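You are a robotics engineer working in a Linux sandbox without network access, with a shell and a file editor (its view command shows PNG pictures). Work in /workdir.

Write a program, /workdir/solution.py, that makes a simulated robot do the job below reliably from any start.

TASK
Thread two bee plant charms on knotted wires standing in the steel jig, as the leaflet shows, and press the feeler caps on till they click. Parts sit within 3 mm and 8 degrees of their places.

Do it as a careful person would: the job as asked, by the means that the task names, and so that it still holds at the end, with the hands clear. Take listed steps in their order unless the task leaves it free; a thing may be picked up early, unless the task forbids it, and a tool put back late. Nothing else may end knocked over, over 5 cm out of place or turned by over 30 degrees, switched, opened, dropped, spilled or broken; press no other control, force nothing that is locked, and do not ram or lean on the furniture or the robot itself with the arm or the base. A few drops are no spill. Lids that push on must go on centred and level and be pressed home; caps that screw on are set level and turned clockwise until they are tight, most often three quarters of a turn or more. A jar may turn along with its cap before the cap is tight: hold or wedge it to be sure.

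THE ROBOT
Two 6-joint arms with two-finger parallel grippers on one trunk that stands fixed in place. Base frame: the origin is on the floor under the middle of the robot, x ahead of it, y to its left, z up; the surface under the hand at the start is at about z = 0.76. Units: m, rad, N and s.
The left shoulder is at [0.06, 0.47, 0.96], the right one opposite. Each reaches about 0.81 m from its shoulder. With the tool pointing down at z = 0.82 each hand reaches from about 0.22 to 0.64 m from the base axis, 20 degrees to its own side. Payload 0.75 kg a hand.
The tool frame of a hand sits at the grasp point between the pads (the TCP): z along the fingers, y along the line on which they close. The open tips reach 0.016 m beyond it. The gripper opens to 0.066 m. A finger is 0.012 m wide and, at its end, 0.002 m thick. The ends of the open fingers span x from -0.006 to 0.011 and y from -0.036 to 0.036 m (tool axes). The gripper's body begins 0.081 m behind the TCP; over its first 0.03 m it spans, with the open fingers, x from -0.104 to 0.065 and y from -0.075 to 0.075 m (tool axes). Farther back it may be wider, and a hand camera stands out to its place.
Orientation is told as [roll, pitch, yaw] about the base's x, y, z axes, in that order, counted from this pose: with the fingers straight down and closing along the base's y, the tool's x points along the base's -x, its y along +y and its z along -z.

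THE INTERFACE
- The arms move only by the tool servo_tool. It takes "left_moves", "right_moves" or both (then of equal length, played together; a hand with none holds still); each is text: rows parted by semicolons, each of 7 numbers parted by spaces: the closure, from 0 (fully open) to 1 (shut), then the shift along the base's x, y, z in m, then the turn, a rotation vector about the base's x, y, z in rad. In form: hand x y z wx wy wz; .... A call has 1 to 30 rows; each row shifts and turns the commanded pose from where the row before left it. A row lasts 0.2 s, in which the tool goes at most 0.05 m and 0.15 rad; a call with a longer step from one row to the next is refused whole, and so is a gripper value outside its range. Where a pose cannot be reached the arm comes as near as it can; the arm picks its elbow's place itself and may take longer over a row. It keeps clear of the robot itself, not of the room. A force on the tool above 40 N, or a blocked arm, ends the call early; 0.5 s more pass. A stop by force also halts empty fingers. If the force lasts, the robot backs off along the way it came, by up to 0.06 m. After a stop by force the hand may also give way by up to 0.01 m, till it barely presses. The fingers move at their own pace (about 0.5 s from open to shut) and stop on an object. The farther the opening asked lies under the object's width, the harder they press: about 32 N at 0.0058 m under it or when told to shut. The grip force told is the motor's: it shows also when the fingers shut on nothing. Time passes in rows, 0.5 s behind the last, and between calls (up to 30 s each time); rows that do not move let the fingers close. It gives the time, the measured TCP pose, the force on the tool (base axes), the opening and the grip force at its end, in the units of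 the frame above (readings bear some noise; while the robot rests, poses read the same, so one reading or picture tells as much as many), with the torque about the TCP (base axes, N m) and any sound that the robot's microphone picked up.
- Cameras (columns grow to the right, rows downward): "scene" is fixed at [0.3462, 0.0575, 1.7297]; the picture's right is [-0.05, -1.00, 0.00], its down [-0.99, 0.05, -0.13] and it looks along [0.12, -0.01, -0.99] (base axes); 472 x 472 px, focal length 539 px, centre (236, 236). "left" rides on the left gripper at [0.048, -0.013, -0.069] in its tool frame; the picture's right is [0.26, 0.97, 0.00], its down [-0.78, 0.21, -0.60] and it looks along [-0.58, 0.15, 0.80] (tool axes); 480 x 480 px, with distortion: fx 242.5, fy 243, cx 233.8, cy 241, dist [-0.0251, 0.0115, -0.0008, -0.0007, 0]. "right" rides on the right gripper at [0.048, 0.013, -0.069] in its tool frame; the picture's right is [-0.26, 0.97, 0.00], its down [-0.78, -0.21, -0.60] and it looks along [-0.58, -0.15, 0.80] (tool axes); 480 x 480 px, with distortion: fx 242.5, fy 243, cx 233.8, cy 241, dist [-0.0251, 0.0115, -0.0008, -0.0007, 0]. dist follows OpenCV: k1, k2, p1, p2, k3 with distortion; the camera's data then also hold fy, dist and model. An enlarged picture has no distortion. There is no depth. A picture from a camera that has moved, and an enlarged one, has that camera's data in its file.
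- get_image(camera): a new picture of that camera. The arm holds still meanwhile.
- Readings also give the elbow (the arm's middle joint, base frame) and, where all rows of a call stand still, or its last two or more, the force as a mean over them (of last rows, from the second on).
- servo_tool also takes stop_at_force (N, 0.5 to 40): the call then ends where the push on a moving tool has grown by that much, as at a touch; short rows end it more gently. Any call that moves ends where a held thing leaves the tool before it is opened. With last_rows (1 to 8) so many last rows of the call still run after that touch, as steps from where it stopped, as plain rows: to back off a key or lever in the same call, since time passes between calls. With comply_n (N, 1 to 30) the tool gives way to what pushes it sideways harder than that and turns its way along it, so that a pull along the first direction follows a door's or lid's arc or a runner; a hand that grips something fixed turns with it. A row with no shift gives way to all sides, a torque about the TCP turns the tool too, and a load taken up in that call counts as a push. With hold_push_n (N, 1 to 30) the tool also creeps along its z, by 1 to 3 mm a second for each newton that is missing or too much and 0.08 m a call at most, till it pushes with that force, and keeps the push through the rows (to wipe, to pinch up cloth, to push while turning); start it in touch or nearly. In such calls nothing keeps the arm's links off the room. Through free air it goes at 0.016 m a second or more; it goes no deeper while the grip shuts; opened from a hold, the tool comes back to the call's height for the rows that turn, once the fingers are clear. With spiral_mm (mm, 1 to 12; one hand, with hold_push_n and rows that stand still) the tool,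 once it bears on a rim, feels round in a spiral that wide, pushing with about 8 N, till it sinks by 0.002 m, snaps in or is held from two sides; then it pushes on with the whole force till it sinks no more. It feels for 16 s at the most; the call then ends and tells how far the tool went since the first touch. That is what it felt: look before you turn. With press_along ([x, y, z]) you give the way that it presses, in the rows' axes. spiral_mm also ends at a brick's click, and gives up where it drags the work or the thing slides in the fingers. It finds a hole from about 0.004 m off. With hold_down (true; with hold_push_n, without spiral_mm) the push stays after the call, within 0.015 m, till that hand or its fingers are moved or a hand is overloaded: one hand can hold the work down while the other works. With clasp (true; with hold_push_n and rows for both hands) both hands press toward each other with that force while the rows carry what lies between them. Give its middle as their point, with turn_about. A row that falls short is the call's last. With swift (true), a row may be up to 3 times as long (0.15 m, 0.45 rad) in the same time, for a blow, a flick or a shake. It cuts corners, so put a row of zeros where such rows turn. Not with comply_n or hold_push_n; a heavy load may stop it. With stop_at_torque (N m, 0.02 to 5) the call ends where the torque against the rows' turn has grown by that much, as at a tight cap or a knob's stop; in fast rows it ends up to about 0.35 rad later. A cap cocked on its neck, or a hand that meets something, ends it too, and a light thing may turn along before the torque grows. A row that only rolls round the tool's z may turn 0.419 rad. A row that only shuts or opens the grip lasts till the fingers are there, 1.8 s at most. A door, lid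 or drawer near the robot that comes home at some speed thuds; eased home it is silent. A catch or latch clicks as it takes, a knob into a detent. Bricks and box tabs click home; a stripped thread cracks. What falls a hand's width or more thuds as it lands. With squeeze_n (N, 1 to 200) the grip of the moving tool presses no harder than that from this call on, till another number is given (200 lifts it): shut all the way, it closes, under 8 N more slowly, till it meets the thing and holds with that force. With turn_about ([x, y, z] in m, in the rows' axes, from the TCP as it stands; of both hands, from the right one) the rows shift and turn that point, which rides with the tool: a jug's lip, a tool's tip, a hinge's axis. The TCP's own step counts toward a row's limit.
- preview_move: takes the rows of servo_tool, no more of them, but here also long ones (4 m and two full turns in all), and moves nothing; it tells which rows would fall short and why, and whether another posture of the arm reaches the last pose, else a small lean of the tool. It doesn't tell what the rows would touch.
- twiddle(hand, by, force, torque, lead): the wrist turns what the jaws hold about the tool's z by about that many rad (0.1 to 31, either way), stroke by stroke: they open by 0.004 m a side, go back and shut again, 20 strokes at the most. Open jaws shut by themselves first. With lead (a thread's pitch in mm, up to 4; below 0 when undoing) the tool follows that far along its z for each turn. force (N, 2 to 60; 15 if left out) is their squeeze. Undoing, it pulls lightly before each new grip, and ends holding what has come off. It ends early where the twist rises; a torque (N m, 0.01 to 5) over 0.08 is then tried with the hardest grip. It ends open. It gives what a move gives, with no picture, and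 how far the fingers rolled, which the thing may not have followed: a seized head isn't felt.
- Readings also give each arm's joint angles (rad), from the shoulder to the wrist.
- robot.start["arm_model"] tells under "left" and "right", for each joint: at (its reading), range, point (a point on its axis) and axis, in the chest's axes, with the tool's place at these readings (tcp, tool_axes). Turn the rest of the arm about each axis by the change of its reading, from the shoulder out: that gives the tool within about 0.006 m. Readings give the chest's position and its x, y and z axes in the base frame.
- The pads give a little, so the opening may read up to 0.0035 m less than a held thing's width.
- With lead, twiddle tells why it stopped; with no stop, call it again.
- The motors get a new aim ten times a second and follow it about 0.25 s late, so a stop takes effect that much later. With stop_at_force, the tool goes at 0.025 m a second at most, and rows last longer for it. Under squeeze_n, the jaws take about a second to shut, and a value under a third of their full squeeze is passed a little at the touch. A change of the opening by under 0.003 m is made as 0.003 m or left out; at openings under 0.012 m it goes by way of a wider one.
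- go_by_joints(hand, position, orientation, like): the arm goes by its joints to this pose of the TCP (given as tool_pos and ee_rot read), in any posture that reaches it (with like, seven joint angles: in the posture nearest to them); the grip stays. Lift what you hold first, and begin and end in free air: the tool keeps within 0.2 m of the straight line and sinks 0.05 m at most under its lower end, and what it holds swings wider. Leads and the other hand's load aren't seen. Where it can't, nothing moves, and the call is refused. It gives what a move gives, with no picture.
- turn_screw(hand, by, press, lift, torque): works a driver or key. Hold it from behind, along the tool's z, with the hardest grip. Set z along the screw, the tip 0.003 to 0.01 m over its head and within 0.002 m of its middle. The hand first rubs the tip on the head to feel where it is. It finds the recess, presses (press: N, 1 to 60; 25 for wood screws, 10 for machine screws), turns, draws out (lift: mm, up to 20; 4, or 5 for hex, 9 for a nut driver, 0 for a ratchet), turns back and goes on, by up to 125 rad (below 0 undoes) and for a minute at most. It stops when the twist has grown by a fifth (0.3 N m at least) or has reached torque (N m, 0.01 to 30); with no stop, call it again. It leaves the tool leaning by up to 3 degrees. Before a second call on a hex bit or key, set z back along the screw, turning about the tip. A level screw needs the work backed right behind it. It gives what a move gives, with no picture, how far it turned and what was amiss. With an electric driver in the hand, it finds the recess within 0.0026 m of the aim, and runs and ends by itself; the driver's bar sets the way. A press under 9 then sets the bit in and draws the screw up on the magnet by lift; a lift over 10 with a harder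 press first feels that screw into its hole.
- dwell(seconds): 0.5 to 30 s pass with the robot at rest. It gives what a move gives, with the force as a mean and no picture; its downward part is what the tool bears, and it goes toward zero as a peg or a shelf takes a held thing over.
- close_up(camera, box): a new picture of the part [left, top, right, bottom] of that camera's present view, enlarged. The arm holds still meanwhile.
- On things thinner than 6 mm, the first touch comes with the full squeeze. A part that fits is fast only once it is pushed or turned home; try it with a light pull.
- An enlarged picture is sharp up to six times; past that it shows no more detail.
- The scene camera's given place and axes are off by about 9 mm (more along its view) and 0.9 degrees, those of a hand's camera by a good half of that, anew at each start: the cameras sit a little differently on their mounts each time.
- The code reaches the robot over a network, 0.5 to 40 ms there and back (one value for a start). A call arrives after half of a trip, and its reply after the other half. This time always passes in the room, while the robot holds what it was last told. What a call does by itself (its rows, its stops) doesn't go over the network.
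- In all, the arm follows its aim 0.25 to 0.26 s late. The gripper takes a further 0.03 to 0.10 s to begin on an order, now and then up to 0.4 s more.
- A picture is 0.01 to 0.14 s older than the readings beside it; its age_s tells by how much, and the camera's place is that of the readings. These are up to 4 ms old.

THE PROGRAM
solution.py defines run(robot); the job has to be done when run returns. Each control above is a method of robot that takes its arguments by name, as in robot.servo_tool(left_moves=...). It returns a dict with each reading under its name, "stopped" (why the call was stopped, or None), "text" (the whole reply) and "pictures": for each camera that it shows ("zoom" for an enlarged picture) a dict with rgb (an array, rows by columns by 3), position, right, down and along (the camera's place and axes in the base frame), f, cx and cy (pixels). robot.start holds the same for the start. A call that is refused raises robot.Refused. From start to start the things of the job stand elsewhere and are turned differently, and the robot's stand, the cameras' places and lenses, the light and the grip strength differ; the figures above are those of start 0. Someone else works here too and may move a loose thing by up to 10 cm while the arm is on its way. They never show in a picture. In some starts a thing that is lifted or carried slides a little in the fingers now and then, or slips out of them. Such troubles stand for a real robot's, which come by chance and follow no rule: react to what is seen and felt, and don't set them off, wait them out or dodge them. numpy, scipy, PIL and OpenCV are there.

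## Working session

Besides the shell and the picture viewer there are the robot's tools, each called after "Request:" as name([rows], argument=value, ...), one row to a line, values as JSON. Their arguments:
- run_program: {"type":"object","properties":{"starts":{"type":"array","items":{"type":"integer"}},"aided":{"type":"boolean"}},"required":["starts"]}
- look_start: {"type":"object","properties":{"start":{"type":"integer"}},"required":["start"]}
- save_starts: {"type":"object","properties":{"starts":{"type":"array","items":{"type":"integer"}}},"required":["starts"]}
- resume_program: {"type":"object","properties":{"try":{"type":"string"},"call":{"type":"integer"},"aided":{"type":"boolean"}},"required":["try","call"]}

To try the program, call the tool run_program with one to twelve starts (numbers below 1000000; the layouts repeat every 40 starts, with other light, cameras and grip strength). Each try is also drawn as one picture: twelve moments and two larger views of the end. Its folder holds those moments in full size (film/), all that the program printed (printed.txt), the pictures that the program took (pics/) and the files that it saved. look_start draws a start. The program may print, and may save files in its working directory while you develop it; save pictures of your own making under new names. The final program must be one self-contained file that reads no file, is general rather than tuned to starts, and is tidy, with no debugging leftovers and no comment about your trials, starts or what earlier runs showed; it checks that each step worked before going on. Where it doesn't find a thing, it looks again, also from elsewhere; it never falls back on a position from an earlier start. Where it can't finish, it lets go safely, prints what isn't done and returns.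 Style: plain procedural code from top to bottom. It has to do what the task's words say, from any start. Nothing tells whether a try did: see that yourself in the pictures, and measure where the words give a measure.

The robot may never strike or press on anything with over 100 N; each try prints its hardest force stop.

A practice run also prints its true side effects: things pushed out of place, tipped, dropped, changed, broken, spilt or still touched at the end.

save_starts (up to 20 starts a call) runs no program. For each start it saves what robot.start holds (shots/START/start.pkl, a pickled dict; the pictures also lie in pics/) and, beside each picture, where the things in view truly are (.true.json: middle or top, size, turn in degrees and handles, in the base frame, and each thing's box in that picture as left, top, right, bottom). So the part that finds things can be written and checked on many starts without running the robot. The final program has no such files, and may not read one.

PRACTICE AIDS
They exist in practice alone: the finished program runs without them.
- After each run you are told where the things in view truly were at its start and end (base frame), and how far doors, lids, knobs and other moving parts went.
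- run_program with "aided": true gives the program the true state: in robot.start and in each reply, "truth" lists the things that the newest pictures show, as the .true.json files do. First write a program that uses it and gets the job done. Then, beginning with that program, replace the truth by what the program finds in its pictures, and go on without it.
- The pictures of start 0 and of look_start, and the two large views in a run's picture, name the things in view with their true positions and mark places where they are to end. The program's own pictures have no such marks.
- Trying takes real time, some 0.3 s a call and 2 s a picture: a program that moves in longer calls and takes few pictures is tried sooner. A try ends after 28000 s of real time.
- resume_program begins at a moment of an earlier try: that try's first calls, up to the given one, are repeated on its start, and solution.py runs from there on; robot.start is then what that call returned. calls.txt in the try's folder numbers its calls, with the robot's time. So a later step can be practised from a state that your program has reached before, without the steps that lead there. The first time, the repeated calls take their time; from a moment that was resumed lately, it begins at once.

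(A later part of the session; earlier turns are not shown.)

```bash
cd /workdir; cat src/25_shapes.py; cat src/30_fit.py
```

```text
# ---------------------------------------------------------------- the parts' shapes

# Each part has its own frame: origin in the middle of its bead, z along the hole. The finished
# charm has every part's axes parallel to the world's. Profiles list (z, radius) from the bottom up.
PROFILES = {
    "tail": ((-5, 2.3), (-4.15, 3.3), (-2.45, 4.7), (-0.75, 5.5), (0.9, 5.95), (3.35, 6.0), (5, 4.45)),
    "body": ((-11, 2.85), (-10, 4.15), (-8, 5.35), (-4.95, 6.5), (-3.15, 6.9), (0, 7.07), (2.1, 6.95), (4.45, 6.65),
             (8, 5.35), (10, 4.15), (11, 2.85)),
    "collar": ((-3.9, 3.6), (-3.3, 5.4), (-2, 6.35), (0, 6.75), (2, 6.35), (3.3, 5.4), (3.9, 3.6)),
    "wings": ((-4.05, 3.9), (-3.55, 4.5), (3.55, 4.5), (4.05, 3.9)),
    "head": ((-6.03, 2.6), (-5.7, 3.8), (-5, 4.9), (-3.5, 6.08), (-1.8, 6.63), (0, 6.76), (1.8, 6.63), (3.5, 6.08),
             (5, 4.9), (5.7, 3.8), (6.03, 2.6)),
    "cap": ((-5.25, 3.96), (-3.7, 5.47), (3.3, 5.47), (5.25, 3.45)),
}
BLADE = np.array([(4.65, -1.9), (4.65, 2.5), (12.3, 8.9), (18.3, 11.8), (24.95, 10.35), (27.55, 4.55), (24.75, -2.25),
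                  (18.3, -5.8), (10.45, -5.4)])
FEELER = np.array([7.5, 16.3])
MOUTH = 1.87  # radius of a hole at the bead's face
HOLES, COUNTERSINK = (35.0, -35.0), 2.6  # the holes lie along the jig's y
WIRE, KNOT = 121.0, (-71.8, -66.9)  # the wire's frame lies at its top
# How an outline's inside differs from its outside in (brightness, warmth); zeros stand for any way.
DARK, LIGHT, WARM, COLD, ANY = (-1.0, 0.3), (1.0, 0.0), (0.0, 0.8), (-0.7, -0.3), (0.0, 0.0)


def turned(profile, count=36):
    angles = np.linspace(0, 2 * np.pi, count, endpoint=False)
    return np.vstack([np.c_[radius * np.cos(angles), radius * np.sin(angles), np.full(count, z)] for z, radius in profile])


def ball(centre, radius, count=20):
    return centre + turned([(radius * np.sin(a), radius * np.cos(a)) for a in np.linspace(-1.4, 1.4, count // 2)], count)


def planes_of(points, margin=0.0):
    """The faces of a convex solid as rows (outward normal, offset), moved outward by a margin."""
    return np.unique(ConvexHull(points).equations.round(2), axis=0) - [0, 0, 0, margin]


def blade(side, inset, thickness):
    sides = unit(np.roll(BLADE, -1, 0) - BLADE)
    corners = BLADE + inset * (sides - np.roll(sides, 1, 0)) / np.abs(np.linalg.det(np.stack([sides, np.roll(sides, 1, 0)], 1)))[:, None]
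    return np.array([(x, y * side, z) for y, z in corners for x in (-thickness / 2, thickness / 2)])


def make_shape(kind):
    """A part as convex pieces with their contrasts and weights, the solids that hide things, and balls that fill it."""
    if kind == "wire":
        knot = [(z, 2.7) for z in KNOT]
        return dict(pieces=[(turned([(0, 0.7), (-WIRE, 0.7)], 12), ANY, 1), (turned(knot), ANY, 1)], solids=[planes_of(turned(knot, 12))],
                    balls=np.array([(0, 0, z, 1.5) for z in np.linspace(-WIRE + 1.5, 0, 21)] + [(0, 0, np.mean(KNOT), 3.5)]))
    if kind == "jig":
        top = np.array([(x * JIG[0], y * JIG[1], JIG_TOP) for x in (-1, 1) for y in (-1, 1)])
        pieces = [(top, ANY, 1)] + [(turned([(JIG_TOP, COUNTERSINK)]) + [0, y, 0], ANY, 2) for y in HOLES]
        return dict(pieces=pieces, solids=[], balls=np.c_[top * 0.6 + 0.4 * JIG_TOP * UP, np.full(4, 25)])
    profile = np.array(PROFILES[kind])
    (bottom, _), (top, _), radius = profile[0], profile[-1], profile[:, 1].max()
    pieces = [(turned(profile), dict(tail=DARK, head=DARK, wings=ANY).get(kind, WARM), 1)]
    pieces += [(turned([(z, MOUTH)], 24), ANY, 2) for z in (bottom, top)[:1 if kind == "cap" else 2]]
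    solids = [planes_of(turned(profile, 12), -0.05)]
    balls = [(0, 0, z, min(radius, top)) for z in np.unique([min(bottom + radius, 0), 0, max(top - radius, 0)])]
    if radius > top + 1:
        balls += [(*place, top) for place in turned([(0, radius - top)], 6)]
    if kind in ("tail", "wings", "cap"):
        pieces += [(turned([crease]), ANY, 0.6) for crease in dict(tail=profile[-2:], wings=profile[::3], cap=profile)[kind]]
    if kind == "body":
        bands = ((0, 4, WARM), (3, 5, COLD), (4, 7, WARM), (6, 8, COLD), (7, 11, WARM))
        pieces[:1] = [(turned(profile[first:last]), contrast, 1) for first, last, contrast in bands]
    for side in (1, -1):
        if kind == "head":
            pieces.append((carry(spin(2, np.pi + side * 0.48) @ shift([6.85, 0, 0.9]) @ spin(1, np.pi / 2 - 0.1),
                                 turned([(0, 1.57), (0.4, 1.0)], 12)), LIGHT, 3))
        if kind == "cap":
            pieces.append((ball(np.r_[0, FEELER * [side, 1]], 1.5), DARK, 2))
            solids.append(planes_of(ball(np.r_[0, FEELER * [side, 1]], 1.4, 8)))
            balls += [(0, side * y, z, size) for y, z, size in ((2, 8, 1), (3.3, 11.5, 1), (5, 14, 1), (*FEELER, 1.7))]
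        if kind == "wings":
            pieces += [(blade(side, 0, 0.5), DARK, 0.6), (blade(side, 0.85, 0.02), LIGHT, 0.6)]
            balls += [(0, side * y, z, 1.5) for y, z in np.vstack([BLADE, (BLADE + np.roll(BLADE, 1, 0)) / 2, BLADE / 2 + [8, 1.5]]) * 0.94 + [1, 0.2]]
    return dict(pieces=pieces, solids=solids, balls=np.array(balls, float))


SHAPES = {kind: make_shape(kind) for kind in (*PROFILES, "wire", "jig")}


def load_balls(kind, pose):
    balls = SHAPES[kind]["balls"]
    return np.c_[carry(pose, balls[:, :3]), balls[:, 3]]


def thing_boxes(thing):
    balls = load_balls(thing["kind"], thing["pose"])
    return boxes(balls[:, :3], 0, balls[:, 3] + thing.get("doubt", 0))


def finger_points(opening, side, depths):
    sections = [(depth, finger_section(depth, opening)) for depth in depths]
    return np.array([(x, side * y, TIP - depth) for depth, (low, high, inner, outer) in sections
                     for x in (low, high) for y in (inner, outer)])


def fingers_shape(opening):
    fingers = [finger_points(opening, side, (0, 34)) - PAD for side in (1, -1)]
    return dict(pieces=[(points, DARK, 1) for points in fingers], solids=[planes_of(points, -0.1) for points in fingers],
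                balls=np.array([(0, side * opening / 2, -10, 12) for side in (1, -1)]))


def moved_planes(pose, planes):
    normals = planes[:, :3] @ pose[:3, :3].T
    return np.c_[normals, planes[:, 3] - normals @ pose[:3, 3]]


def screens(view, without=()):
    """The solids that may hide something in a view: bench, fingers and parts."""
    found = [np.c_[np.vstack([np.eye(3), -np.eye(3)]), np.r_[-box[:3], box[:3]] - np.tile(box[3:6], 2)] for box in bench()[1:5]]
    found[1][2, 3] += 0.5  # so that the jig doesn't hide its own top
    for hand, (joints, opening) in view["arms"].items():
        own = hand == view["camera"]
        tool = view["pose"] @ inverse(ARM[hand]["mount"]) if own else tool_pose(hand, joints)
        found += [moved_planes(tool, planes_of(finger_points(opening, side, depths), 0.25 if own else 0.7))
                  for side in (1, -1) for depths in ((0, 34), (34, 55, 85))]
    for thing in STATE["things"]:
        if all(thing is not skip for skip in without):
            found += [moved_planes(thing["pose"], planes) for planes in SHAPES[thing["kind"]]["solids"]]
    return found


def hidden(eye, points, solids):
    """Which points lie behind or in a solid, seen from the eye; one column for each solid."""
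    planes, firsts = np.float32(np.vstack(solids)), np.cumsum([0] + [len(planes) for planes in solids[:-1]])
    start, end = planes @ np.float32([*eye, 1]), np.float32(points) @ planes[:, :3].T + planes[:, 3]
    share = start / (start - end + 1e-9)
    enter = np.maximum.reduceat(np.where(start > 0, np.where(end < 0, share, 2), 0), firsts, 1)
    return enter < np.minimum.reduceat(np.where((start <= 0) & (end > 0), share, 1), firsts, 1)


# ---------------------------------------------------------------- fitting shapes to pictures

CHANCE, SURE = 0.3, 0.55  # the edge scores that clutter reaches, and from which a fit is believed


def scale_at(view, point):
    """Pixels to the millimetre."""
    return view["f"] / max(carry(inverse(view["pose"]), point)[2], 10)


def tone_slopes(rgb, blur):
    """Slopes of brightness and warmth along the rows, then down the columns."""
    logs = np.log(cv2.GaussianBlur(rgb, (0, 0), blur) + 10)
    tones = logs @ np.float32([[0.33, 0.5], [0.33, 0.5], [0.33, -1]])
    return np.dstack([cv2.Sobel(tones, -1, 1, 0, scale=0.125), cv2.Sobel(tones, -1, 0, 1, scale=0.125)])


def edge_strength(slopes, normals, contrast):
    """How strong an edge with these outward normals and this contrast is."""
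    across = slopes[..., :2] * normals[..., :1] + slopes[..., 2:] * normals[..., 1:]
    along = slopes[..., 2:] * normals[..., :1] - slopes[..., :2] * normals[..., 1:]
    signed = -(across * contrast).sum(-1) - 1.2 * np.abs((along * contrast).sum(-1))
    return np.maximum(np.where(np.any(contrast, -1), signed, 0.7 * (length(across) - 1.2 * length(along))), 0)


def near_screens(view, kind, pose, without, reach):
    """Those screens of a view that come near a part."""
    balls = load_balls(kind, pose)
    solids = screens(view, without)
    grown = [planes - [0, 0, 0, reach + balls[:, 3].max()] for planes in solids]
    return [planes for planes, near in zip(solids, hidden(view["pose"][:3, 3], balls[:, :3], grown).any(0)) if near]


def outline(view, shape, pose, solids, spacing):
    """The visible outline: world points, pixels, outward normals in the picture, and the piece of each."""
    rows, seen_from = [], inverse(view["pose"]) @ pose
    for number, (points, _, _) in enumerate(shape["pieces"]):
        local = carry(seen_from, points)
        flat = local[:, :2] * (max(seen_from[2, 3], 10) / np.maximum(local[:, 2:], 10))
        loop = cv2.convexHull(np.float32(flat), returnPoints=False)[:, 0]
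        ahead = np.r_[loop[1:], loop[0]]
        sides = flat[ahead] - flat[loop]
        lengths = np.hypot(*sides.T) + 1e-9
        run = np.cumsum(lengths)
        at = np.arange(spacing / 2, run[-1], spacing)
        side = np.searchsorted(run, at)
        share = ((run[side] - at) / lengths[side])[:, None]
        rows.append(np.hstack([points[loop[side]] * share + points[ahead[side]] * (1 - share),
                               sides[side, ::-1] * [1, -1] / lengths[side, None], np.full((len(at), 1), number)]))
    rows = np.vstack(rows)
    points = carry(pose, rows[:, :3])
    pixels = project(view, points)
    solids = solids + [moved_planes(pose, planes) for planes in shape["solids"]]
    shown = in_picture(view, pixels) & ~hidden(view["pose"][:3, 3], points, solids).any(1)
    return points[shown], pixels[shown], rows[shown, 3:5], rows[shown, 5].astype(int)


def edge_maps(view, at, half, contrasts, slack):
    """Edge scores around a point at 3 px/mm, for each contrast and 16 directions, spread by slack mm."""
    step, size = scale_at(view, at) / 3, int(6 * half)
    corner = project(view, at) - step * size / 2
    grid = corner + step * np.stack(np.meshgrid(np.arange(size), np.arange(size)), -1)
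    slopes = tone_slopes(sample(cv2.GaussianBlur(view["rgb"], (0, 0), 0.4 * step), grid), 0.5)
    maps = []
    for contrast in contrasts:
        for angle in np.arange(16) * np.pi / 8:
            strength = edge_strength(slopes, np.float32([np.cos(angle), np.sin(angle)]), np.float32(contrast))
            score = strength / (strength + 0.04)
            for _ in range(int(3 * slack)):
                score = np.maximum(score, cv2.dilate(score, np.ones((3, 3))) * (1 - 0.12 / slack))
            maps.append(score - cv2.blur(score, (31, 31)) * 0.5 - CHANCE / 2)
    return np.array(maps), corner, step


def search(kind, guesses, views, reach, without=(), rounds=((12, 0.15), (4, 0.07))):
    """The best poses of a part near some guesses at one place, and the best guess of each tilt. Shifts go up to reach."""
    shape, at = SHAPES[kind], guesses[0][:3, 3]
    contrasts = sorted({contrast for _, contrast, _ in shape["pieces"]})
    layers = np.array([16 * contrasts.index(contrast) for _, contrast, _ in shape["pieces"]])
    weights = np.array([weight for _, _, weight in shape["pieces"]], np.float32)
    shifts = np.stack(np.meshgrid(*[np.linspace(-far, far, 2 * int(far / 0.7) + 1) for far in reach]), -1).reshape(-1, 3)
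    half = max(length(points).max() for points, _, _ in shape["pieces"]) + 1.5 * length(reach) + 6
    tables = []
    for view in views:
        maps, corner, step = edge_maps(view, at, half, contrasts, 1.2)
        moves = np.round((project(view, at + shifts) - project(view, at)) / step / 2) @ [2, 2 * maps.shape[2]]
        moves, which = np.unique(moves.astype(int), return_inverse=True)
        tables.append((view, near_screens(view, kind, guesses[0], without, 20), maps, corner, step, moves, which))

    def tried(pose):
        pose, total = frame(pose[:3, :3], at), -0.3 * length(shifts / (np.array(reach) + 0.1)) ** 2
        for view, solids, maps, corner, step, moves, which in tables:
            _, pixels, normals, pieces = outline(view, shape, pose, solids, 1.0)
            layer = layers[pieces] + np.round(np.arctan2(normals[:, 1], normals[:, 0]) * 8 / np.pi).astype(int) % 16
            places = np.round((pixels - corner) / step).astype(int) @ [1, maps.shape[2]] + layer * maps[0].size
            total = total + (weights[pieces] @ maps.take(places[:, None] + moves, mode="clip"))[which]
        return total.max(), shift(shifts[total.argmax()]) @ pose

    found = sorted((tried(guess) for guess in guesses), key=lambda trial: -trial[0])
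    by_tilt = {round(pose[2, 2], 1): pose for _, pose in found[::-1]}
    for count, spread in rounds:
        found = sorted(found, key=lambda trial: -trial[0])[:count]
        for number in range(len(found)):
            for _ in range(12 if spread else 0):
                trial = tried(nudged(found[number][1], np.r_[RNG.normal(0, spread, 3), 0, 0, 0]))
                found[number] = max(found[number], trial, key=lambda trial: trial[0])
    return [pose for _, pose in found] + list(by_tilt.values())


def refine(kind, pose, views, slacks, spread=(0.15, 0.15, 0.15, 3, 3, 3), without=(), reaches=(1.2, 1.2, 0.8, 0.8, 0.5, 0.35, 0.35)):
    """Draws a part's outline onto the nearest edges. Each view may be off by its slack, in mm.

    Returns the pose, the mean edge score in all and in each view, the evidence over chance in all and for
    each piece, and the views' offsets.
    """
    shape, start, offsets = SHAPES[kind], pose, np.zeros((len(views), 2))
    contrasts, weights = (np.array([piece[column] for piece in shape["pieces"]]) for column in (1, 2))
    solids = [near_screens(view, kind, pose, without, 3) for view in views]
    prior = np.r_[spread, np.repeat(slacks, 2)] ** -2.0
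    for view in views:
        if "slopes" not in view:
            view["slopes"] = tone_slopes(view["rgb"], 1.1)
    for reach in reaches:
        rows, gaps_seen, trust, scores, counts, owners = [], [], [], [], [], []
        for number, view in enumerate(views):
            points, pixels, normals, pieces = outline(view, shape, pose, solids[number], 0.4)
            if len(points) == 0:
                continue
            scale, places = scale_at(view, pose[:3, 3]), np.linspace(-reach, reach, 25)
            line = pixels[:, None] + scale * (offsets[number] + places[:, None] * normals[:, None])
            strength = edge_strength(sample(view["slopes"], line), normals[:, None], contrasts[pieces, None])
            gap, best = peak(np.sqrt(strength) * np.exp(-0.7 * (places / reach) ** 2), places)
            slopes = pixel_slopes(view, points, normals) / scale
            rows.append(np.hstack([np.cross(points - pose[:3, 3], slopes), slopes, np.kron(np.eye(len(views))[number], normals)]))
            gaps_seen.append(gap)
            trust.append(weights[pieces] * best ** 2 / (best ** 2 + 0.02))
            nearby = strength[:, np.abs(places) <= max(0.15, 1 / scale)].max(1)
            scores.append(nearby / (nearby + 0.012))
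            counts.append(weights[pieces] * 0.4)
            owners.append(np.c_[pieces, np.full(len(pieces), number)])
        if not rows:
            return dict(pose=start, score=0.0, scores=np.zeros(len(views)), evidence=0.0, pieces=0 * weights, offsets=offsets)
        rows, gap, trust, scores, counts, owners = (np.concatenate(part) for part in (rows, gaps_seen, trust, scores, counts, owners))
        change, so_far = np.zeros(len(prior)), np.r_[twist_between(start, pose), offsets.ravel()]
        for width in (1.0, 0.5, 0.35, 0.35):
            weight = trust / (1 + ((gap - rows @ change) / (width * reach)) ** 2) ** 2 / 0.4 ** 2
            normal = rows.T @ (rows * weight[:, None]) + np.diag(prior)
            change = np.linalg.solve(normal, rows.T @ (weight * gap) - prior * so_far)
        pose, offsets = nudged(pose, change[:6]), offsets + change[6:].reshape(-1, 2)
    return dict(pose=pose, score=scores @ counts / counts.sum(), evidence=(scores - CHANCE) @ counts, offsets=offsets,
                scores=np.bincount(owners[:, 1], scores * counts, len(views)) / (np.bincount(owners[:, 1], counts, len(views)) + 1),
                pieces=np.bincount(owners[:, 0], (scores - CHANCE) * counts, len(weights)))


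def best_fit(fits):
    return max(fits, key=lambda fit: fit["evidence"])


def resting_turns(kind):
    """The ways in which a part may stand or lie."""
    tilts, steps = {"wings": ((0, 20, 90, 110, 180, -20, -90, -110), 12), "cap": ((0, 80, 105, 130, -80, -105, -130), 9),
                    "tail": ((0, 60, 100, 180, -60, -100), 6), "head": ((0, 90, 180, -90), 6)}.get(kind, ((0, 90), 8))
    turns = [spin(2, yaw) @ spin(1, np.radians(tilt)) for tilt in tilts
             for yaw in np.arange(steps if tilt % 180 or kind in ("wings", "cap") else 1) * np.pi / steps]
    return [turn @ spin(2, angle) for turn in turns for angle in np.arange(12 if kind == "head" else 1) * np.pi / 6]


def identify(kind, place, views, slacks, reach=(4, 4, 3), without=()):
    """The pose of a part that lies near a place, turned in any way."""
    def best_of(poses):
        return best_fit(refine(kind, pose, views, slacks, without=without) for pose in poses)

    fit = best_of(search(kind, [shift(place) @ turn for turn in resting_turns(kind)], views, reach, without))
    spins = 24 if kind in ("head", "cap") else 1
    spun = [fit["pose"] @ spin(2, angle) @ spin(0, flip) for angle in np.arange(spins) * np.pi / 12 for flip in (0, np.pi)]
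    return best_fit([fit, best_of(search(kind, spun, views, (1.5, 1.5, 1.5), without, ((6, 0.07),)))])


def refit(thing, views, slacks, reach=2.0, turn=0.1):
    """The pose of a thing that may have shifted by up to reach, and turned by about turn, since it was last seen."""
    kind, pose = thing["kind"], thing["pose"]
    if kind == "wire":
        guesses, spread = [shift(place) @ pose for place in ring_places(reach, 1.2)], (turn / 4, turn / 4, 0.001, reach, reach, reach)
    else:
        turns = [nudged(pose, np.r_[way * turn, 0, 0, 0]) for way in np.vstack([np.eye(3), -np.eye(3)]) if turn > 0.12]
        guesses = [pose] + search(kind, [pose] + turns, views, (reach,) * 3, [thing], ((1 + len(turns) // 2, turn / 1.5),))
        spread = (turn,) * 3 + (reach / 2,) * 3
    fit = best_fit(refine(kind, guess, views, slacks, spread, [thing]) for guess in guesses)
    mark(views, kind, fit); log("  refit", kind, show(fit["pose"]), twist_between(pose, fit["pose"]) * [57, 57, 57, 1, 1, 1], fit["scores"], round(fit["evidence"]))  #DEV
    return fit


def ring_places(reach, spacing):
    """Level shifts that cover a disc."""
    return np.vstack([np.zeros(3)] + [turned([(0, ring * spacing)], 6 * ring) for ring in range(1, round(reach / spacing) + 1)])


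def fit_wire(wire, views, slacks, reach):
    """The pose of a standing wire whose top may have leant over by up to reach since it was last seen."""
    foot, fits = wire["pose"] @ shift([0, 0, 12 - WIRE]), []
    for place in ring_places(reach, 1.3):
        guess = nudged(foot, np.r_[np.cross(UP, place) / (WIRE - 12), 0, 0, 0]) @ shift([0, 0, WIRE - 12])
        fits.append(refine("wire", guess, views, slacks, (0.008, 0.008, 0.001, 1, 1, 0.7), [wire], (0.8, 0.6, 0.4, 0.3)))
    fit = best_fit(fits)
    mark(views, "wire", fit); log("  wire", show(fit["pose"]), fit["scores"], round(fit["evidence"]))  #DEV
    return fit


def fit_jig(views, slacks, reach):
    """The pose of the jig, which may have slid by up to reach since it was last seen."""
    guesses = [STATE["jig"] @ spin(2, angle) for angle in np.arange(-reach, reach + 0.1, 2) / 100]
    guesses = [STATE["jig"]] + search("jig", guesses, views, (reach, reach, 0), (), ((3, 0),))
    fit = best_fit(refine("jig", guess, views, slacks, (1e-4, 1e-4, 0.03, 2, 2, 0.3)) for guess in guesses)
    mark(views, "jig", fit); log("  jig", show(fit["pose"]), fit["scores"], round(fit["evidence"]))  #DEV
    return fit


def aligned(view, holder):
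    """The view with its camera moved so that the other hand's fingers show where that hand's joints put them."""
    SHAPES["fingers"] = fingers_shape(ARM[holder]["opening"])
    pads, bare = tool_pose(holder) @ shift(PAD), dict(view, arms={view["camera"]: view["arms"][view["camera"]]})
    guesses = [pads] + search("fingers", [pads], [bare], (3.5, 3.5, 3.5), (), ())
    fit = best_fit(refine("fingers", guess, [bare], [0.01], (1e-3,) * 3 + (1.5,) * 3) for guess in guesses)
    moved = fit["pose"][:3, 3] - pads[:3, 3]
    sight = unit(pads[:3, 3] - view["pose"][:3, 3])
    moved -= sight * (moved @ sight)
    log("  aligned", moved, round(fit["score"], 2), round(fit["evidence"]))  #DEV
    realign(view, shift(-moved) @ view["pose"])  #DEV
    return dict(view, pose=shift(-moved) @ view["pose"]) if fit["evidence"] > 8 else view
```

```bash
cd /workdir; cat src/35_survey.py; cat src/40_grips.py
```

```text
# ---------------------------------------------------------------- finding and inspecting parts

TABLE = np.array([[-160.0, -380.0], [195.0, 380.0]])  # the part of the table that is searched
ORDER = ("wire", "tail", "body", "collar", "wings", "head", "cap")
ROUND = ORDER[:4]  # parts that may sit at any turn about the wire
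SURVEY_POSES = ((-130, 90, 250, -10, 0, 0), (-110, 220, 200, -60, -10, -30), (10, 90, 230, -35, 35, -130), (20, 120, 230, -50, 35, 130))


def parts(kind, threaded=False):
    return [thing for thing in STATE["things"] if thing["kind"] == kind and ("hole" in thing) == threaded]


def missing():
    return [kind for kind in ORDER if len(parts(kind)) + len(parts(kind, True)) < 2]


def middle_of(thing):
    return carry(thing["pose"], dict(wire=np.mean(KNOT), wings=3, cap=5).get(thing["kind"], 0) * UP)


def span_of(thing):
    return dict(wire=75, wings=72, cap=40).get(thing["kind"], 34) + 2 * thing["doubt"]


def nearer_hand(place):
    return "left" if carry(inverse(ARM["left"]["base"]), place)[1] > 0 else "right"


def look_from_elsewhere(hand, thing, views, elevations=(20, 75), facing=np.zeros(3)):
    """One more close picture of a thing, from a side that the given views don't cover; none if there is no such place."""
    at = middle_of(thing)
    covered = np.array([unit(view["pose"][:3, 3] - at) for view in views]).reshape(-1, 3)
    marks = at + ring_places(4, 4) + np.outer([0, 3, -3, 3, -3, 3, -3], UP)
    placed = place_camera(hand, marks, span_of(thing) * 0.6, (110, 200), elevations,
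                          lambda sides: 4 * np.exp(5 * (np.abs(sides @ covered.T) - 1)).sum(1) - sides @ facing, [thing])
    return [look(hand, at, span_of(thing))] if placed else []


def tidy_pose(kind, pose):
    """Of the poses that look the same, the one with the part's y level and its z up, or else toward the nearer shoulder."""
    hand = nearer_hand(pose[:3, 3])
    inward = unit(carry(ARM[hand]["base"], SHOULDER * [1, SIDE[hand], 1]) - pose[:3, 3]) * [1, 1, 0]
    if kind in ("body", "collar") and pose[:3, 2] @ (UP + 0.5 * inward) < 0:
        pose = pose @ spin(0, np.pi)
    return pose @ spin(2, np.arctan2(pose[2, 1], pose[2, 0])) if kind in ROUND and abs(pose[2, 2]) < 0.9 else pose


def inspect(thing, kinds=()):
    """Finds the kind and the exact pose of a thing that lies within its doubt of where it is thought to be."""
    hand, views, place = nearer_hand(thing["pose"][:3, 3]), [], thing["pose"][:3, 3]
    park(OTHER[hand])
    for _ in range(2):
        views += look_from_elsewhere(hand, thing, views, (5, 35) if thing["kind"] == "wire" else (20, 75))
    if len(views) < 2:
        return False
    if thing["kind"] == "wire":
        fit = fit_wire(thing, views, [0.4, 0.4], 4)
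    else:
        reach = (thing["doubt"] + 2, thing["doubt"] + 2, 5)
        fit = best_fit(dict(identify(kind, place, views, [0.5, 0.5], reach, [thing]), kind=kind) for kind in kinds or [thing["kind"]])
        thing.update(kind=fit["kind"], pose=fit["pose"], doubt=0)
    while thing["kind"] == "head" and fit["score"] > SURE - 0.1 and (len(views) < 3 or fit["pieces"][-2:].sum() < 25) and len(views) < 6:
        more = look_from_elsewhere(hand, thing, views, (15, 75), -2 * thing["pose"][:3, 0] * (len(views) % 2 == 0))
        if not more:
            break
        views += more
        fit = identify("head", thing["pose"][:3, 3], views, [0.5] * len(views), (2, 2, 2), [thing])
        thing["pose"] = fit["pose"]
    mark(views, thing["kind"], fit); log("inspect", thing["kind"], show(fit["pose"]), round(fit["score"], 2), fit["scores"], round(fit["evidence"]), fit["pieces"].round())  #DEV
    thing.update(pose=tidy_pose(thing["kind"], fit["pose"]), doubt=0, views=views[-2:])
    return fit["score"] > SURE


def odd_pixels(view):
    """How far each pixel differs in brightness and warmth from the bare surface around it, and which surface it shows."""
    eye, size = view["pose"][:3, 3], len(view["rgb"])
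    ways = rays(view, np.stack(np.meshgrid(*[np.arange(0.5, size, 2)] * 2), -1))
    solids = screens(view) + [planes_of([*peg, 0] + turned([(0, 5.5), (17, 5.5), (22, 1.5)], 6)) for peg in PEGS]
    tones = np.log(cv2.GaussianBlur(view["rgb"], (0, 0), 0.5) + 10) @ np.float32([[0.33, 0.5], [0.33, 0.5], [0.33, -1]])
    odd, surfaces = np.zeros_like(tones), np.zeros((size, size))
    for number, height in enumerate((0, MAT_TOP, JIG_TOP), 1):
        points = eye + ways * (height - eye[2]) / np.minimum(ways[..., 2:], -0.05)
        bare = [(points[..., :2] > TABLE[0]) & (points[..., :2] < TABLE[1]), np.abs(points[..., :2]) < MAT,
                np.abs(carry(inverse(STATE["jig"]), points)[..., :2]) < JIG - 2][number - 1].all(-1)
        if bare.any():
            shaded = gaps(points[bare], np.zeros(1), bench()[number:]) < 5
            bare[bare] = ~shaded & ~hidden(eye, points[bare] + 0.2 * UP, solids).any(1)
        bare = cv2.erode(cv2.resize(np.float32(bare), (size, size), interpolation=cv2.INTER_NEAREST), np.ones((3, 3)))
        weight = bare
        for blur, slack in ((30, 0.3), (16, 0.15), (9, 0.1)):
            usual = cv2.GaussianBlur(tones * weight[..., None], (0, 0), blur) / (cv2.GaussianBlur(weight, (0, 0), blur)[..., None] + 1e-9)
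            weight = bare / (1 + (length(tones - usual) / slack) ** 2) ** 2
        odd, surfaces = odd + (tones - usual) * bare[..., None], np.where(bare, number, surfaces)
    return odd, surfaces


def survey_map(views):
    """A grid of places just over the bench, and at each how much the views show there: anything, warm colour, black."""
    grid = np.stack(np.meshgrid(*[np.arange(low, high, 2.0) for low, high in TABLE.T], [6.0], indexing="ij"), -1)[:, :, 0]
    on_jig = (np.abs(carry(inverse(STATE["jig"]), grid)[..., :2]) < JIG).all(-1)
    grid[..., 2] += np.where(on_jig, JIG_TOP, (np.abs(grid[..., :2]) < BOARD).all(-1) * MAT_TOP)
    votes = np.zeros((*on_jig.shape, 4))
    for view in views:
        odd, surfaces = odd_pixels(view)
        signs = np.dstack([np.clip(length(odd) / 0.15 - 1, 0, 1), odd[..., 1] > 0.6, (odd[..., 0] < -0.7) & (odd[..., 1] < 0.6), surfaces > 0])
        pixels, depth = project(view, grid), carry(inverse(view["pose"]), grid)[..., 2]
        weight = in_picture(view, pixels) * (depth > 50) * np.minimum(250 / length(grid - view["pose"][:3, 3]), 1) ** 2
        for high in (False, True):
            shown = cv2.GaussianBlur(np.float32(signs * ((surfaces == 3) == high)[..., None]), (0, 0), 1.2)
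            votes += sample(shown, pixels) * (weight * (on_jig == high))[..., None]
    votes = cv2.GaussianBlur(votes, (0, 0), 1.5)
    return grid, votes[..., :3] / (votes[..., 3:] + 0.03 * len(views))


def survey_views():
    """Whole pictures of the bench from both hands, each time from somewhat different places."""
    views = []
    for hand in HANDS:
        park(OTHER[hand])
        set_fingers(hand, 66)
        for row in SURVEY_POSES:
            x, y, z, heading, lean, roll = row + RNG.normal(0, [12, 12, 5, 8, 3, 8])
            if travel(hand, joints_for(hand, pointing((x, y * SIDE[hand], z), heading * SIDE[hand], lean, roll * SIDE[hand]))):
                views.append(look(hand))
    return views


def survey(views):
    """Looks closely at the likeliest places in some whole pictures until no part is missing."""
    grid, votes = survey_map(views)
    strength = votes.sum(-1)
    peaks = np.argwhere((strength == cv2.dilate(strength, np.ones((9, 9)))) & (strength > 0.22))
    keep_map(grid, votes)  #DEV
    for row, column in sorted(peaks, key=lambda peak: -strength[tuple(peak)])[:22]:
        place, (_, warm, black) = grid[row, column], votes[row, column]
        if not missing() or any(length(load_balls(thing["kind"], thing["pose"])[:, :3] - place).min() < 9 for thing in STATE["things"]):
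            continue
        log("candidate", place, votes[row, column])  #DEV
        groups = [("body", "cap", "collar", "tail")] if warm > 0.15 else [("head", "tail"), ("wings",)][::1 if black > 0.25 else -1]
        for kinds in groups:
            kinds = [kind for kind in kinds if kind in missing() or kind in ("body", "cap", "head")]
            thing = dict(kind=(kinds or ["wings"])[-1], pose=shift(place), doubt=18 if "wings" in kinds else 6)
            if set(kinds) & set(missing()) and inspect(thing, kinds):
                STATE["things"] = [other for other in STATE["things"] if length(other["pose"][:3, 3] - thing["pose"][:3, 3]) > 5] + [thing]
                break


def find_parts(kind):
    """Makes sure that the loose parts of a kind are known exactly, and searches the bench for any that are gone."""
    for _ in range(4):
        for thing in parts(kind):
            if (thing["doubt"] or len(parts(kind)) + len(parts(kind, True)) > 2) and not inspect(thing):
                forget(thing)
        if kind not in missing():
            break
        survey(survey_views())
    return parts(kind)


# ---------------------------------------------------------------- choosing grips

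# Height of each part's origin in the finished charm, and how far above that it is let go.
SEATS = dict(wire=135.3, tail=73.4, body=89.4, collar=104.3, wings=112.3, head=122.3, cap=133.6)
DROPS = dict(wire=0, tail=12, body=12, collar=12, wings=2.5, head=4, cap=0)
# How each part rests on a flat surface: its tilt in degrees and the height of its origin.
RESTS = dict(wire=(), tail=((0, 5), (90, 6)), body=((0, 11), (90, 7)), collar=((0, 3.9),), head=((0, 6), (90, 6.8)),
             wings=((0, 4.1), (90, 4.5), (-90, 4.5)), cap=((0, 5.3), (90, 5.5), (-90, 5.5)))
# Places of a part between the pads, from their middle, each with its cost.
PADS = (((0, 0, -0.8), 0), ((0, 0, 0.5), 0.3), ((1.5, 0, 0.5), 0.45), ((-1.5, 0, 0.5), 0.45))
TURNS = np.radians(np.arange(0, 360, 12))
RELAY = 3.0  # the cost of laying a part down and taking it anew


def make_grips(kind):
    """All the ways to hold a part: its pose in the tool frame, its width, a cost, and whether the hole stays free."""
    if kind == "wings":
        ways = [(spin(2, angle), 9, 0, True) for angle in (np.pi / 2, -np.pi / 2)]
        ways += [(shift(4.55 * UP) @ spin(2, angle), 55, 1.0, True) for angle in (0, np.pi)]
        ways += [(spin(0, angle), 8.1, 0, False) for angle in (np.pi / 2, -np.pi / 2)]
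    else:
        height, width = dict(wire=(np.mean(KNOT), 5.4), tail=(1.8, 12)).get(kind) or (0, 2 * max(r for _, r in PROFILES[kind]))
        ways = [(shift(height * UP) @ spin(2, angle), width, 0, True) for angle in TURNS]
    pitches = shift(PAD) @ spin(1, np.radians(np.arange(0, 360, 7.5)))
    return dict(grip=np.vstack([pitches @ inverse(way[0]) for way in ways]),
                **{name: np.repeat([way[column] for way in ways], len(pitches)) for column, name in enumerate(("width", "cost", "free"), 1)})


GRIPS = {kind: make_grips(kind) for kind in ORDER}


def present_grip(thing):
    return dict(grip=thing["grip"][None], width=np.array([thing["width"]]), cost=np.zeros(1), free=np.array([thing["free"]]))


def seat(kind, hole, turn=0.0):
    return STATE["jig"] @ shift([0, HOLES[hole], SEATS[kind]]) @ spin(2, turn)


def surroundings(things):
    return np.vstack([bench()] + [thing_boxes(thing) for thing in things])


def frills(kind, pose):
    """A part's feelers or wings as obstacles."""
    balls = load_balls(kind, pose)
    thin = (balls[:, 3] < 2) & (length(SHAPES[kind]["balls"][:, :3]) > 8) & (kind != "wire")
    return boxes(balls[thin, :3], 0, balls[thin, 3] - 1)


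def strain(joints):
    """A cost for postures near the ends of the joints' ranges; infinite where there is no posture."""
    room = np.minimum(joints - JOINT_LOW, JOINT_HIGH - joints)
    return np.nan_to_num((4 * np.maximum(0.25 - room, 0) + 15 * np.maximum(0.1 - room, 0)).sum(-1), nan=np.inf)


def reach_cost(hand, tools, openings, things, lifts=(0, 12, 35), need=(0.4, 3.0)):
    """The cost of coming straight down to each tool pose. Less room than need[0] is barred, more than need[1] is free."""
    joints = np.array([joints_for(hand, shift(lift * UP) @ tools) for lift in lifts])
    cost = np.where(np.ptp(joints, axis=0).max(-1) < 0.6, strain(joints).max(0), np.inf)
    for opening in np.unique(openings):
        tried = np.isfinite(cost) & (openings == opening)
        if tried.any():
            room = clearance(hand, joints[:, tried], opening, things).min(0)
            cost[tried] += np.where(room < need[0], np.inf, 2 * np.maximum(1 - room / need[1], 0) ** 2)
    return cost


def pick_cost(hand, thing, others):
    """For each grip, the cost of taking a part from among others, the exact grip, and how wide the fingers open for it."""
    kind, grips = thing["kind"], GRIPS[thing["kind"]]
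    things = np.vstack([surroundings(others), frills(kind, thing["pose"])])
    costs, exact, openings = np.full(len(grips["cost"]), np.inf), grips["grip"].copy(), grips["width"].copy()
    tools = thing["pose"] @ inverse(grips["grip"])
    likely = np.flatnonzero((tools[:, 2, 2] < 0.1) & ~np.isnan(joints_for(hand, tools)[:, 0]))
    for spare, extra in ((9, 0), (6, 0.3), (3.5, 1.2)):
        for pad, more in PADS:
            tried = likely[costs[likely] > extra + more]
            moved = shift(pad) @ grips["grip"][tried]
            cost = extra + more + reach_cost(hand, thing["pose"] @ inverse(moved), grips["width"][tried] + spare, things,
                                             (0, 20, 45) if kind == "wire" else (0, 5, 12, 22, 35))
            better = cost < costs[tried]
            tried = tried[better]
            costs[tried], exact[tried], openings[tried] = cost[better], moved[better], grips["width"][tried] + spare
    tilted = 3 * np.maximum(np.abs(tools[:, 2, 1]) - 0.1, 0)
    return costs + grips["cost"] + tilted, exact, openings


def thread_cost(hand, thing, hole, grips):
    """For each grip, the cost of threading a part at a hole of the jig, and the part's turn about the wire for it."""
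    kind = thing["kind"]
    things = surroundings([other for other in STATE["things"] if other is not thing and (other["kind"], other.get("hole")) != ("wire", hole)])
    turns = TURNS if kind in ROUND else np.array([0] if kind == "head" else [0, np.pi])
    attitudes = np.round(grips["grip"][:, :3, 2] if kind in ROUND else grips["grip"][:, :3, :3].reshape(-1, 9), 3)
    _, firsts, which = np.unique(np.c_[attitudes + 0.0, grips["width"]], axis=0, return_index=True, return_inverse=True)
    tools = seat(kind, hole, turns)[:, None] @ inverse(grips["grip"][firsts])
    low, high = DROPS[kind] - 1, 45 if kind == "wire" else SEATS["wire"] + 20 - PROFILES[kind][0][0] - SEATS[kind]
    openings = np.tile(grips["width"][firsts] + 4, len(turns))
    costs = reach_cost(hand, tools.reshape(-1, 4, 4), openings, things, np.linspace(low, high, 4), (0.5, 6)).reshape(len(turns), -1)
    sight = unit(carry(tools, PAD) - carry(tools, ARM[hand]["mount"][:3, 3]))
    costs += (np.maximum(-np.degrees(np.arcsin(sight[..., 2])) - 25, 0) / 40) ** 2 + 4 * np.maximum(tools[..., 2, 2] + 0.3, 0)
    best = tools[costs.argmin(0), np.arange(len(firsts))][which.ravel()] @ grips["grip"]
    best = inverse(STATE["jig"]) @ best
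    return np.where(grips["free"], costs.min(0)[which.ravel()], np.inf), np.arctan2(best[:, 1, 0], best[:, 0, 0])


def free_spots(thing):
    """Places with room to lay a part down: beside each arm, and between the arms."""
    middle = ARM["left"]["base"][1, 3]
    grid = np.stack(np.meshgrid(np.arange(-128, 60, 6.0), np.arange(-310, 311, 6.0), [0.0]), -1).reshape(-1, 3)
    grid[:, 2] = (np.abs(grid[:, :2]) < BOARD).all(1) * MAT_TOP
    edge = np.abs((np.abs(grid[:, :2]) - BOARD).max(1))
    room = gaps(grid + 5 * UP, np.full(1, 20.0), np.delete(surroundings([other for other in STATE["things"] if other is not thing]), [0, 1], 0)) + 20
    need = dict(wings=31, cap=22).get(thing["kind"], 18)
    penalty = np.where(np.minimum(room, edge) < need, np.inf, 4 * (50 - room) + 4 * np.maximum(35 - edge, 0))
    anchors = [(-70, 255), (-70, -255), (-122, middle + 130), (-122, middle - 130), (-122, middle), (-47, middle)]
    return grid[np.unique([(penalty + length(grid[:, :2] - anchor)).argmin() for anchor in anchors])]


def resting_poses(kind):
    """The poses in which a part can be laid down at the origin."""
    return np.array([shift(height * UP) @ spin(2, yaw) @ spin(1, np.radians(tilt)) @ spin(2, angle) for tilt, height in RESTS[kind]
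                     for yaw in TURNS[:1 if kind in ROUND and tilt == 0 else None] for angle in TURNS[:None if kind == "head" and tilt else 1]])


def lay_costs(hand, thing, spots, poses, grips):
    """Pairs of a resting pose and a grip with the pads about upright, and the cost of each pair at each spot."""
    backs = inverse(grips["grip"])
    pairs = np.nonzero((np.abs(poses[:, 2, :3] @ backs[:, :3, 1].T) < (0.1 if len(backs) > 1 else 0.35)) & (poses[:, 2, :3] @ backs[:, :3, 2].T < -0.4))
    tools, widths = poses[pairs[0]] @ backs[pairs[1]], grips["width"][pairs[1]]
    _, firsts, which = np.unique(np.c_[tools[:, :3].reshape(-1, 12).round(2) + 0.0, widths], axis=0, return_index=True, return_inverse=True)
    things = surroundings([other for other in STATE["things"] if other is not thing])
    costs = [reach_cost(hand, shift(spot + UP) @ tools[firsts], widths[firsts] + 8, things)[which.ravel()] for spot in spots]
    lying = 1.0 * (poses[pairs[0], 2, 2] < 0.5) * (thing["kind"] != "wings")
    return *pairs, np.reshape(costs, (len(spots), -1)) + lying


def plan_relays(thing, hole):
    """The least cost of getting a part threaded from each resting pose at each free spot, and from each grip of each hand."""
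    kind, grips = thing["kind"], GRIPS[thing["kind"]]
    from_grip = {hand: thread_cost(hand, thing, hole, grips)[0] for hand in HANDS}
    plan = dict(from_grip=from_grip, direct={hand: from_grip[hand].copy() for hand in HANDS})
    if kind == "wire":
        return plan
    spots, poses = free_spots(thing), resting_poses(kind)
    tables, from_rest = {hand: lay_costs(hand, thing, spots, poses, grips) for hand in HANDS}, np.full((len(spots), len(poses)), np.inf)
    for _ in range(3):
        for hand, (pose, grip, costs) in tables.items():
            for spot in range(len(spots)):
                np.minimum.at(from_rest[spot], pose, costs[spot] + grips["cost"][grip] + from_grip[hand][grip])
        for hand, (pose, grip, costs) in tables.items():
            np.minimum.at(from_grip[hand], grip, (costs + from_rest[:, pose]).min(0) + RELAY)
    return dict(plan, spots=spots, poses=poses, from_rest=from_rest)


def best_pick(picks, onward):
    """The cheapest of all hands' grips, given the cost of going on from each: cost, hand, grip's number."""
    return min(((picks[hand][0] + onward[hand]).min(), hand, (picks[hand][0] + onward[hand]).argmin()) for hand in HANDS)
```

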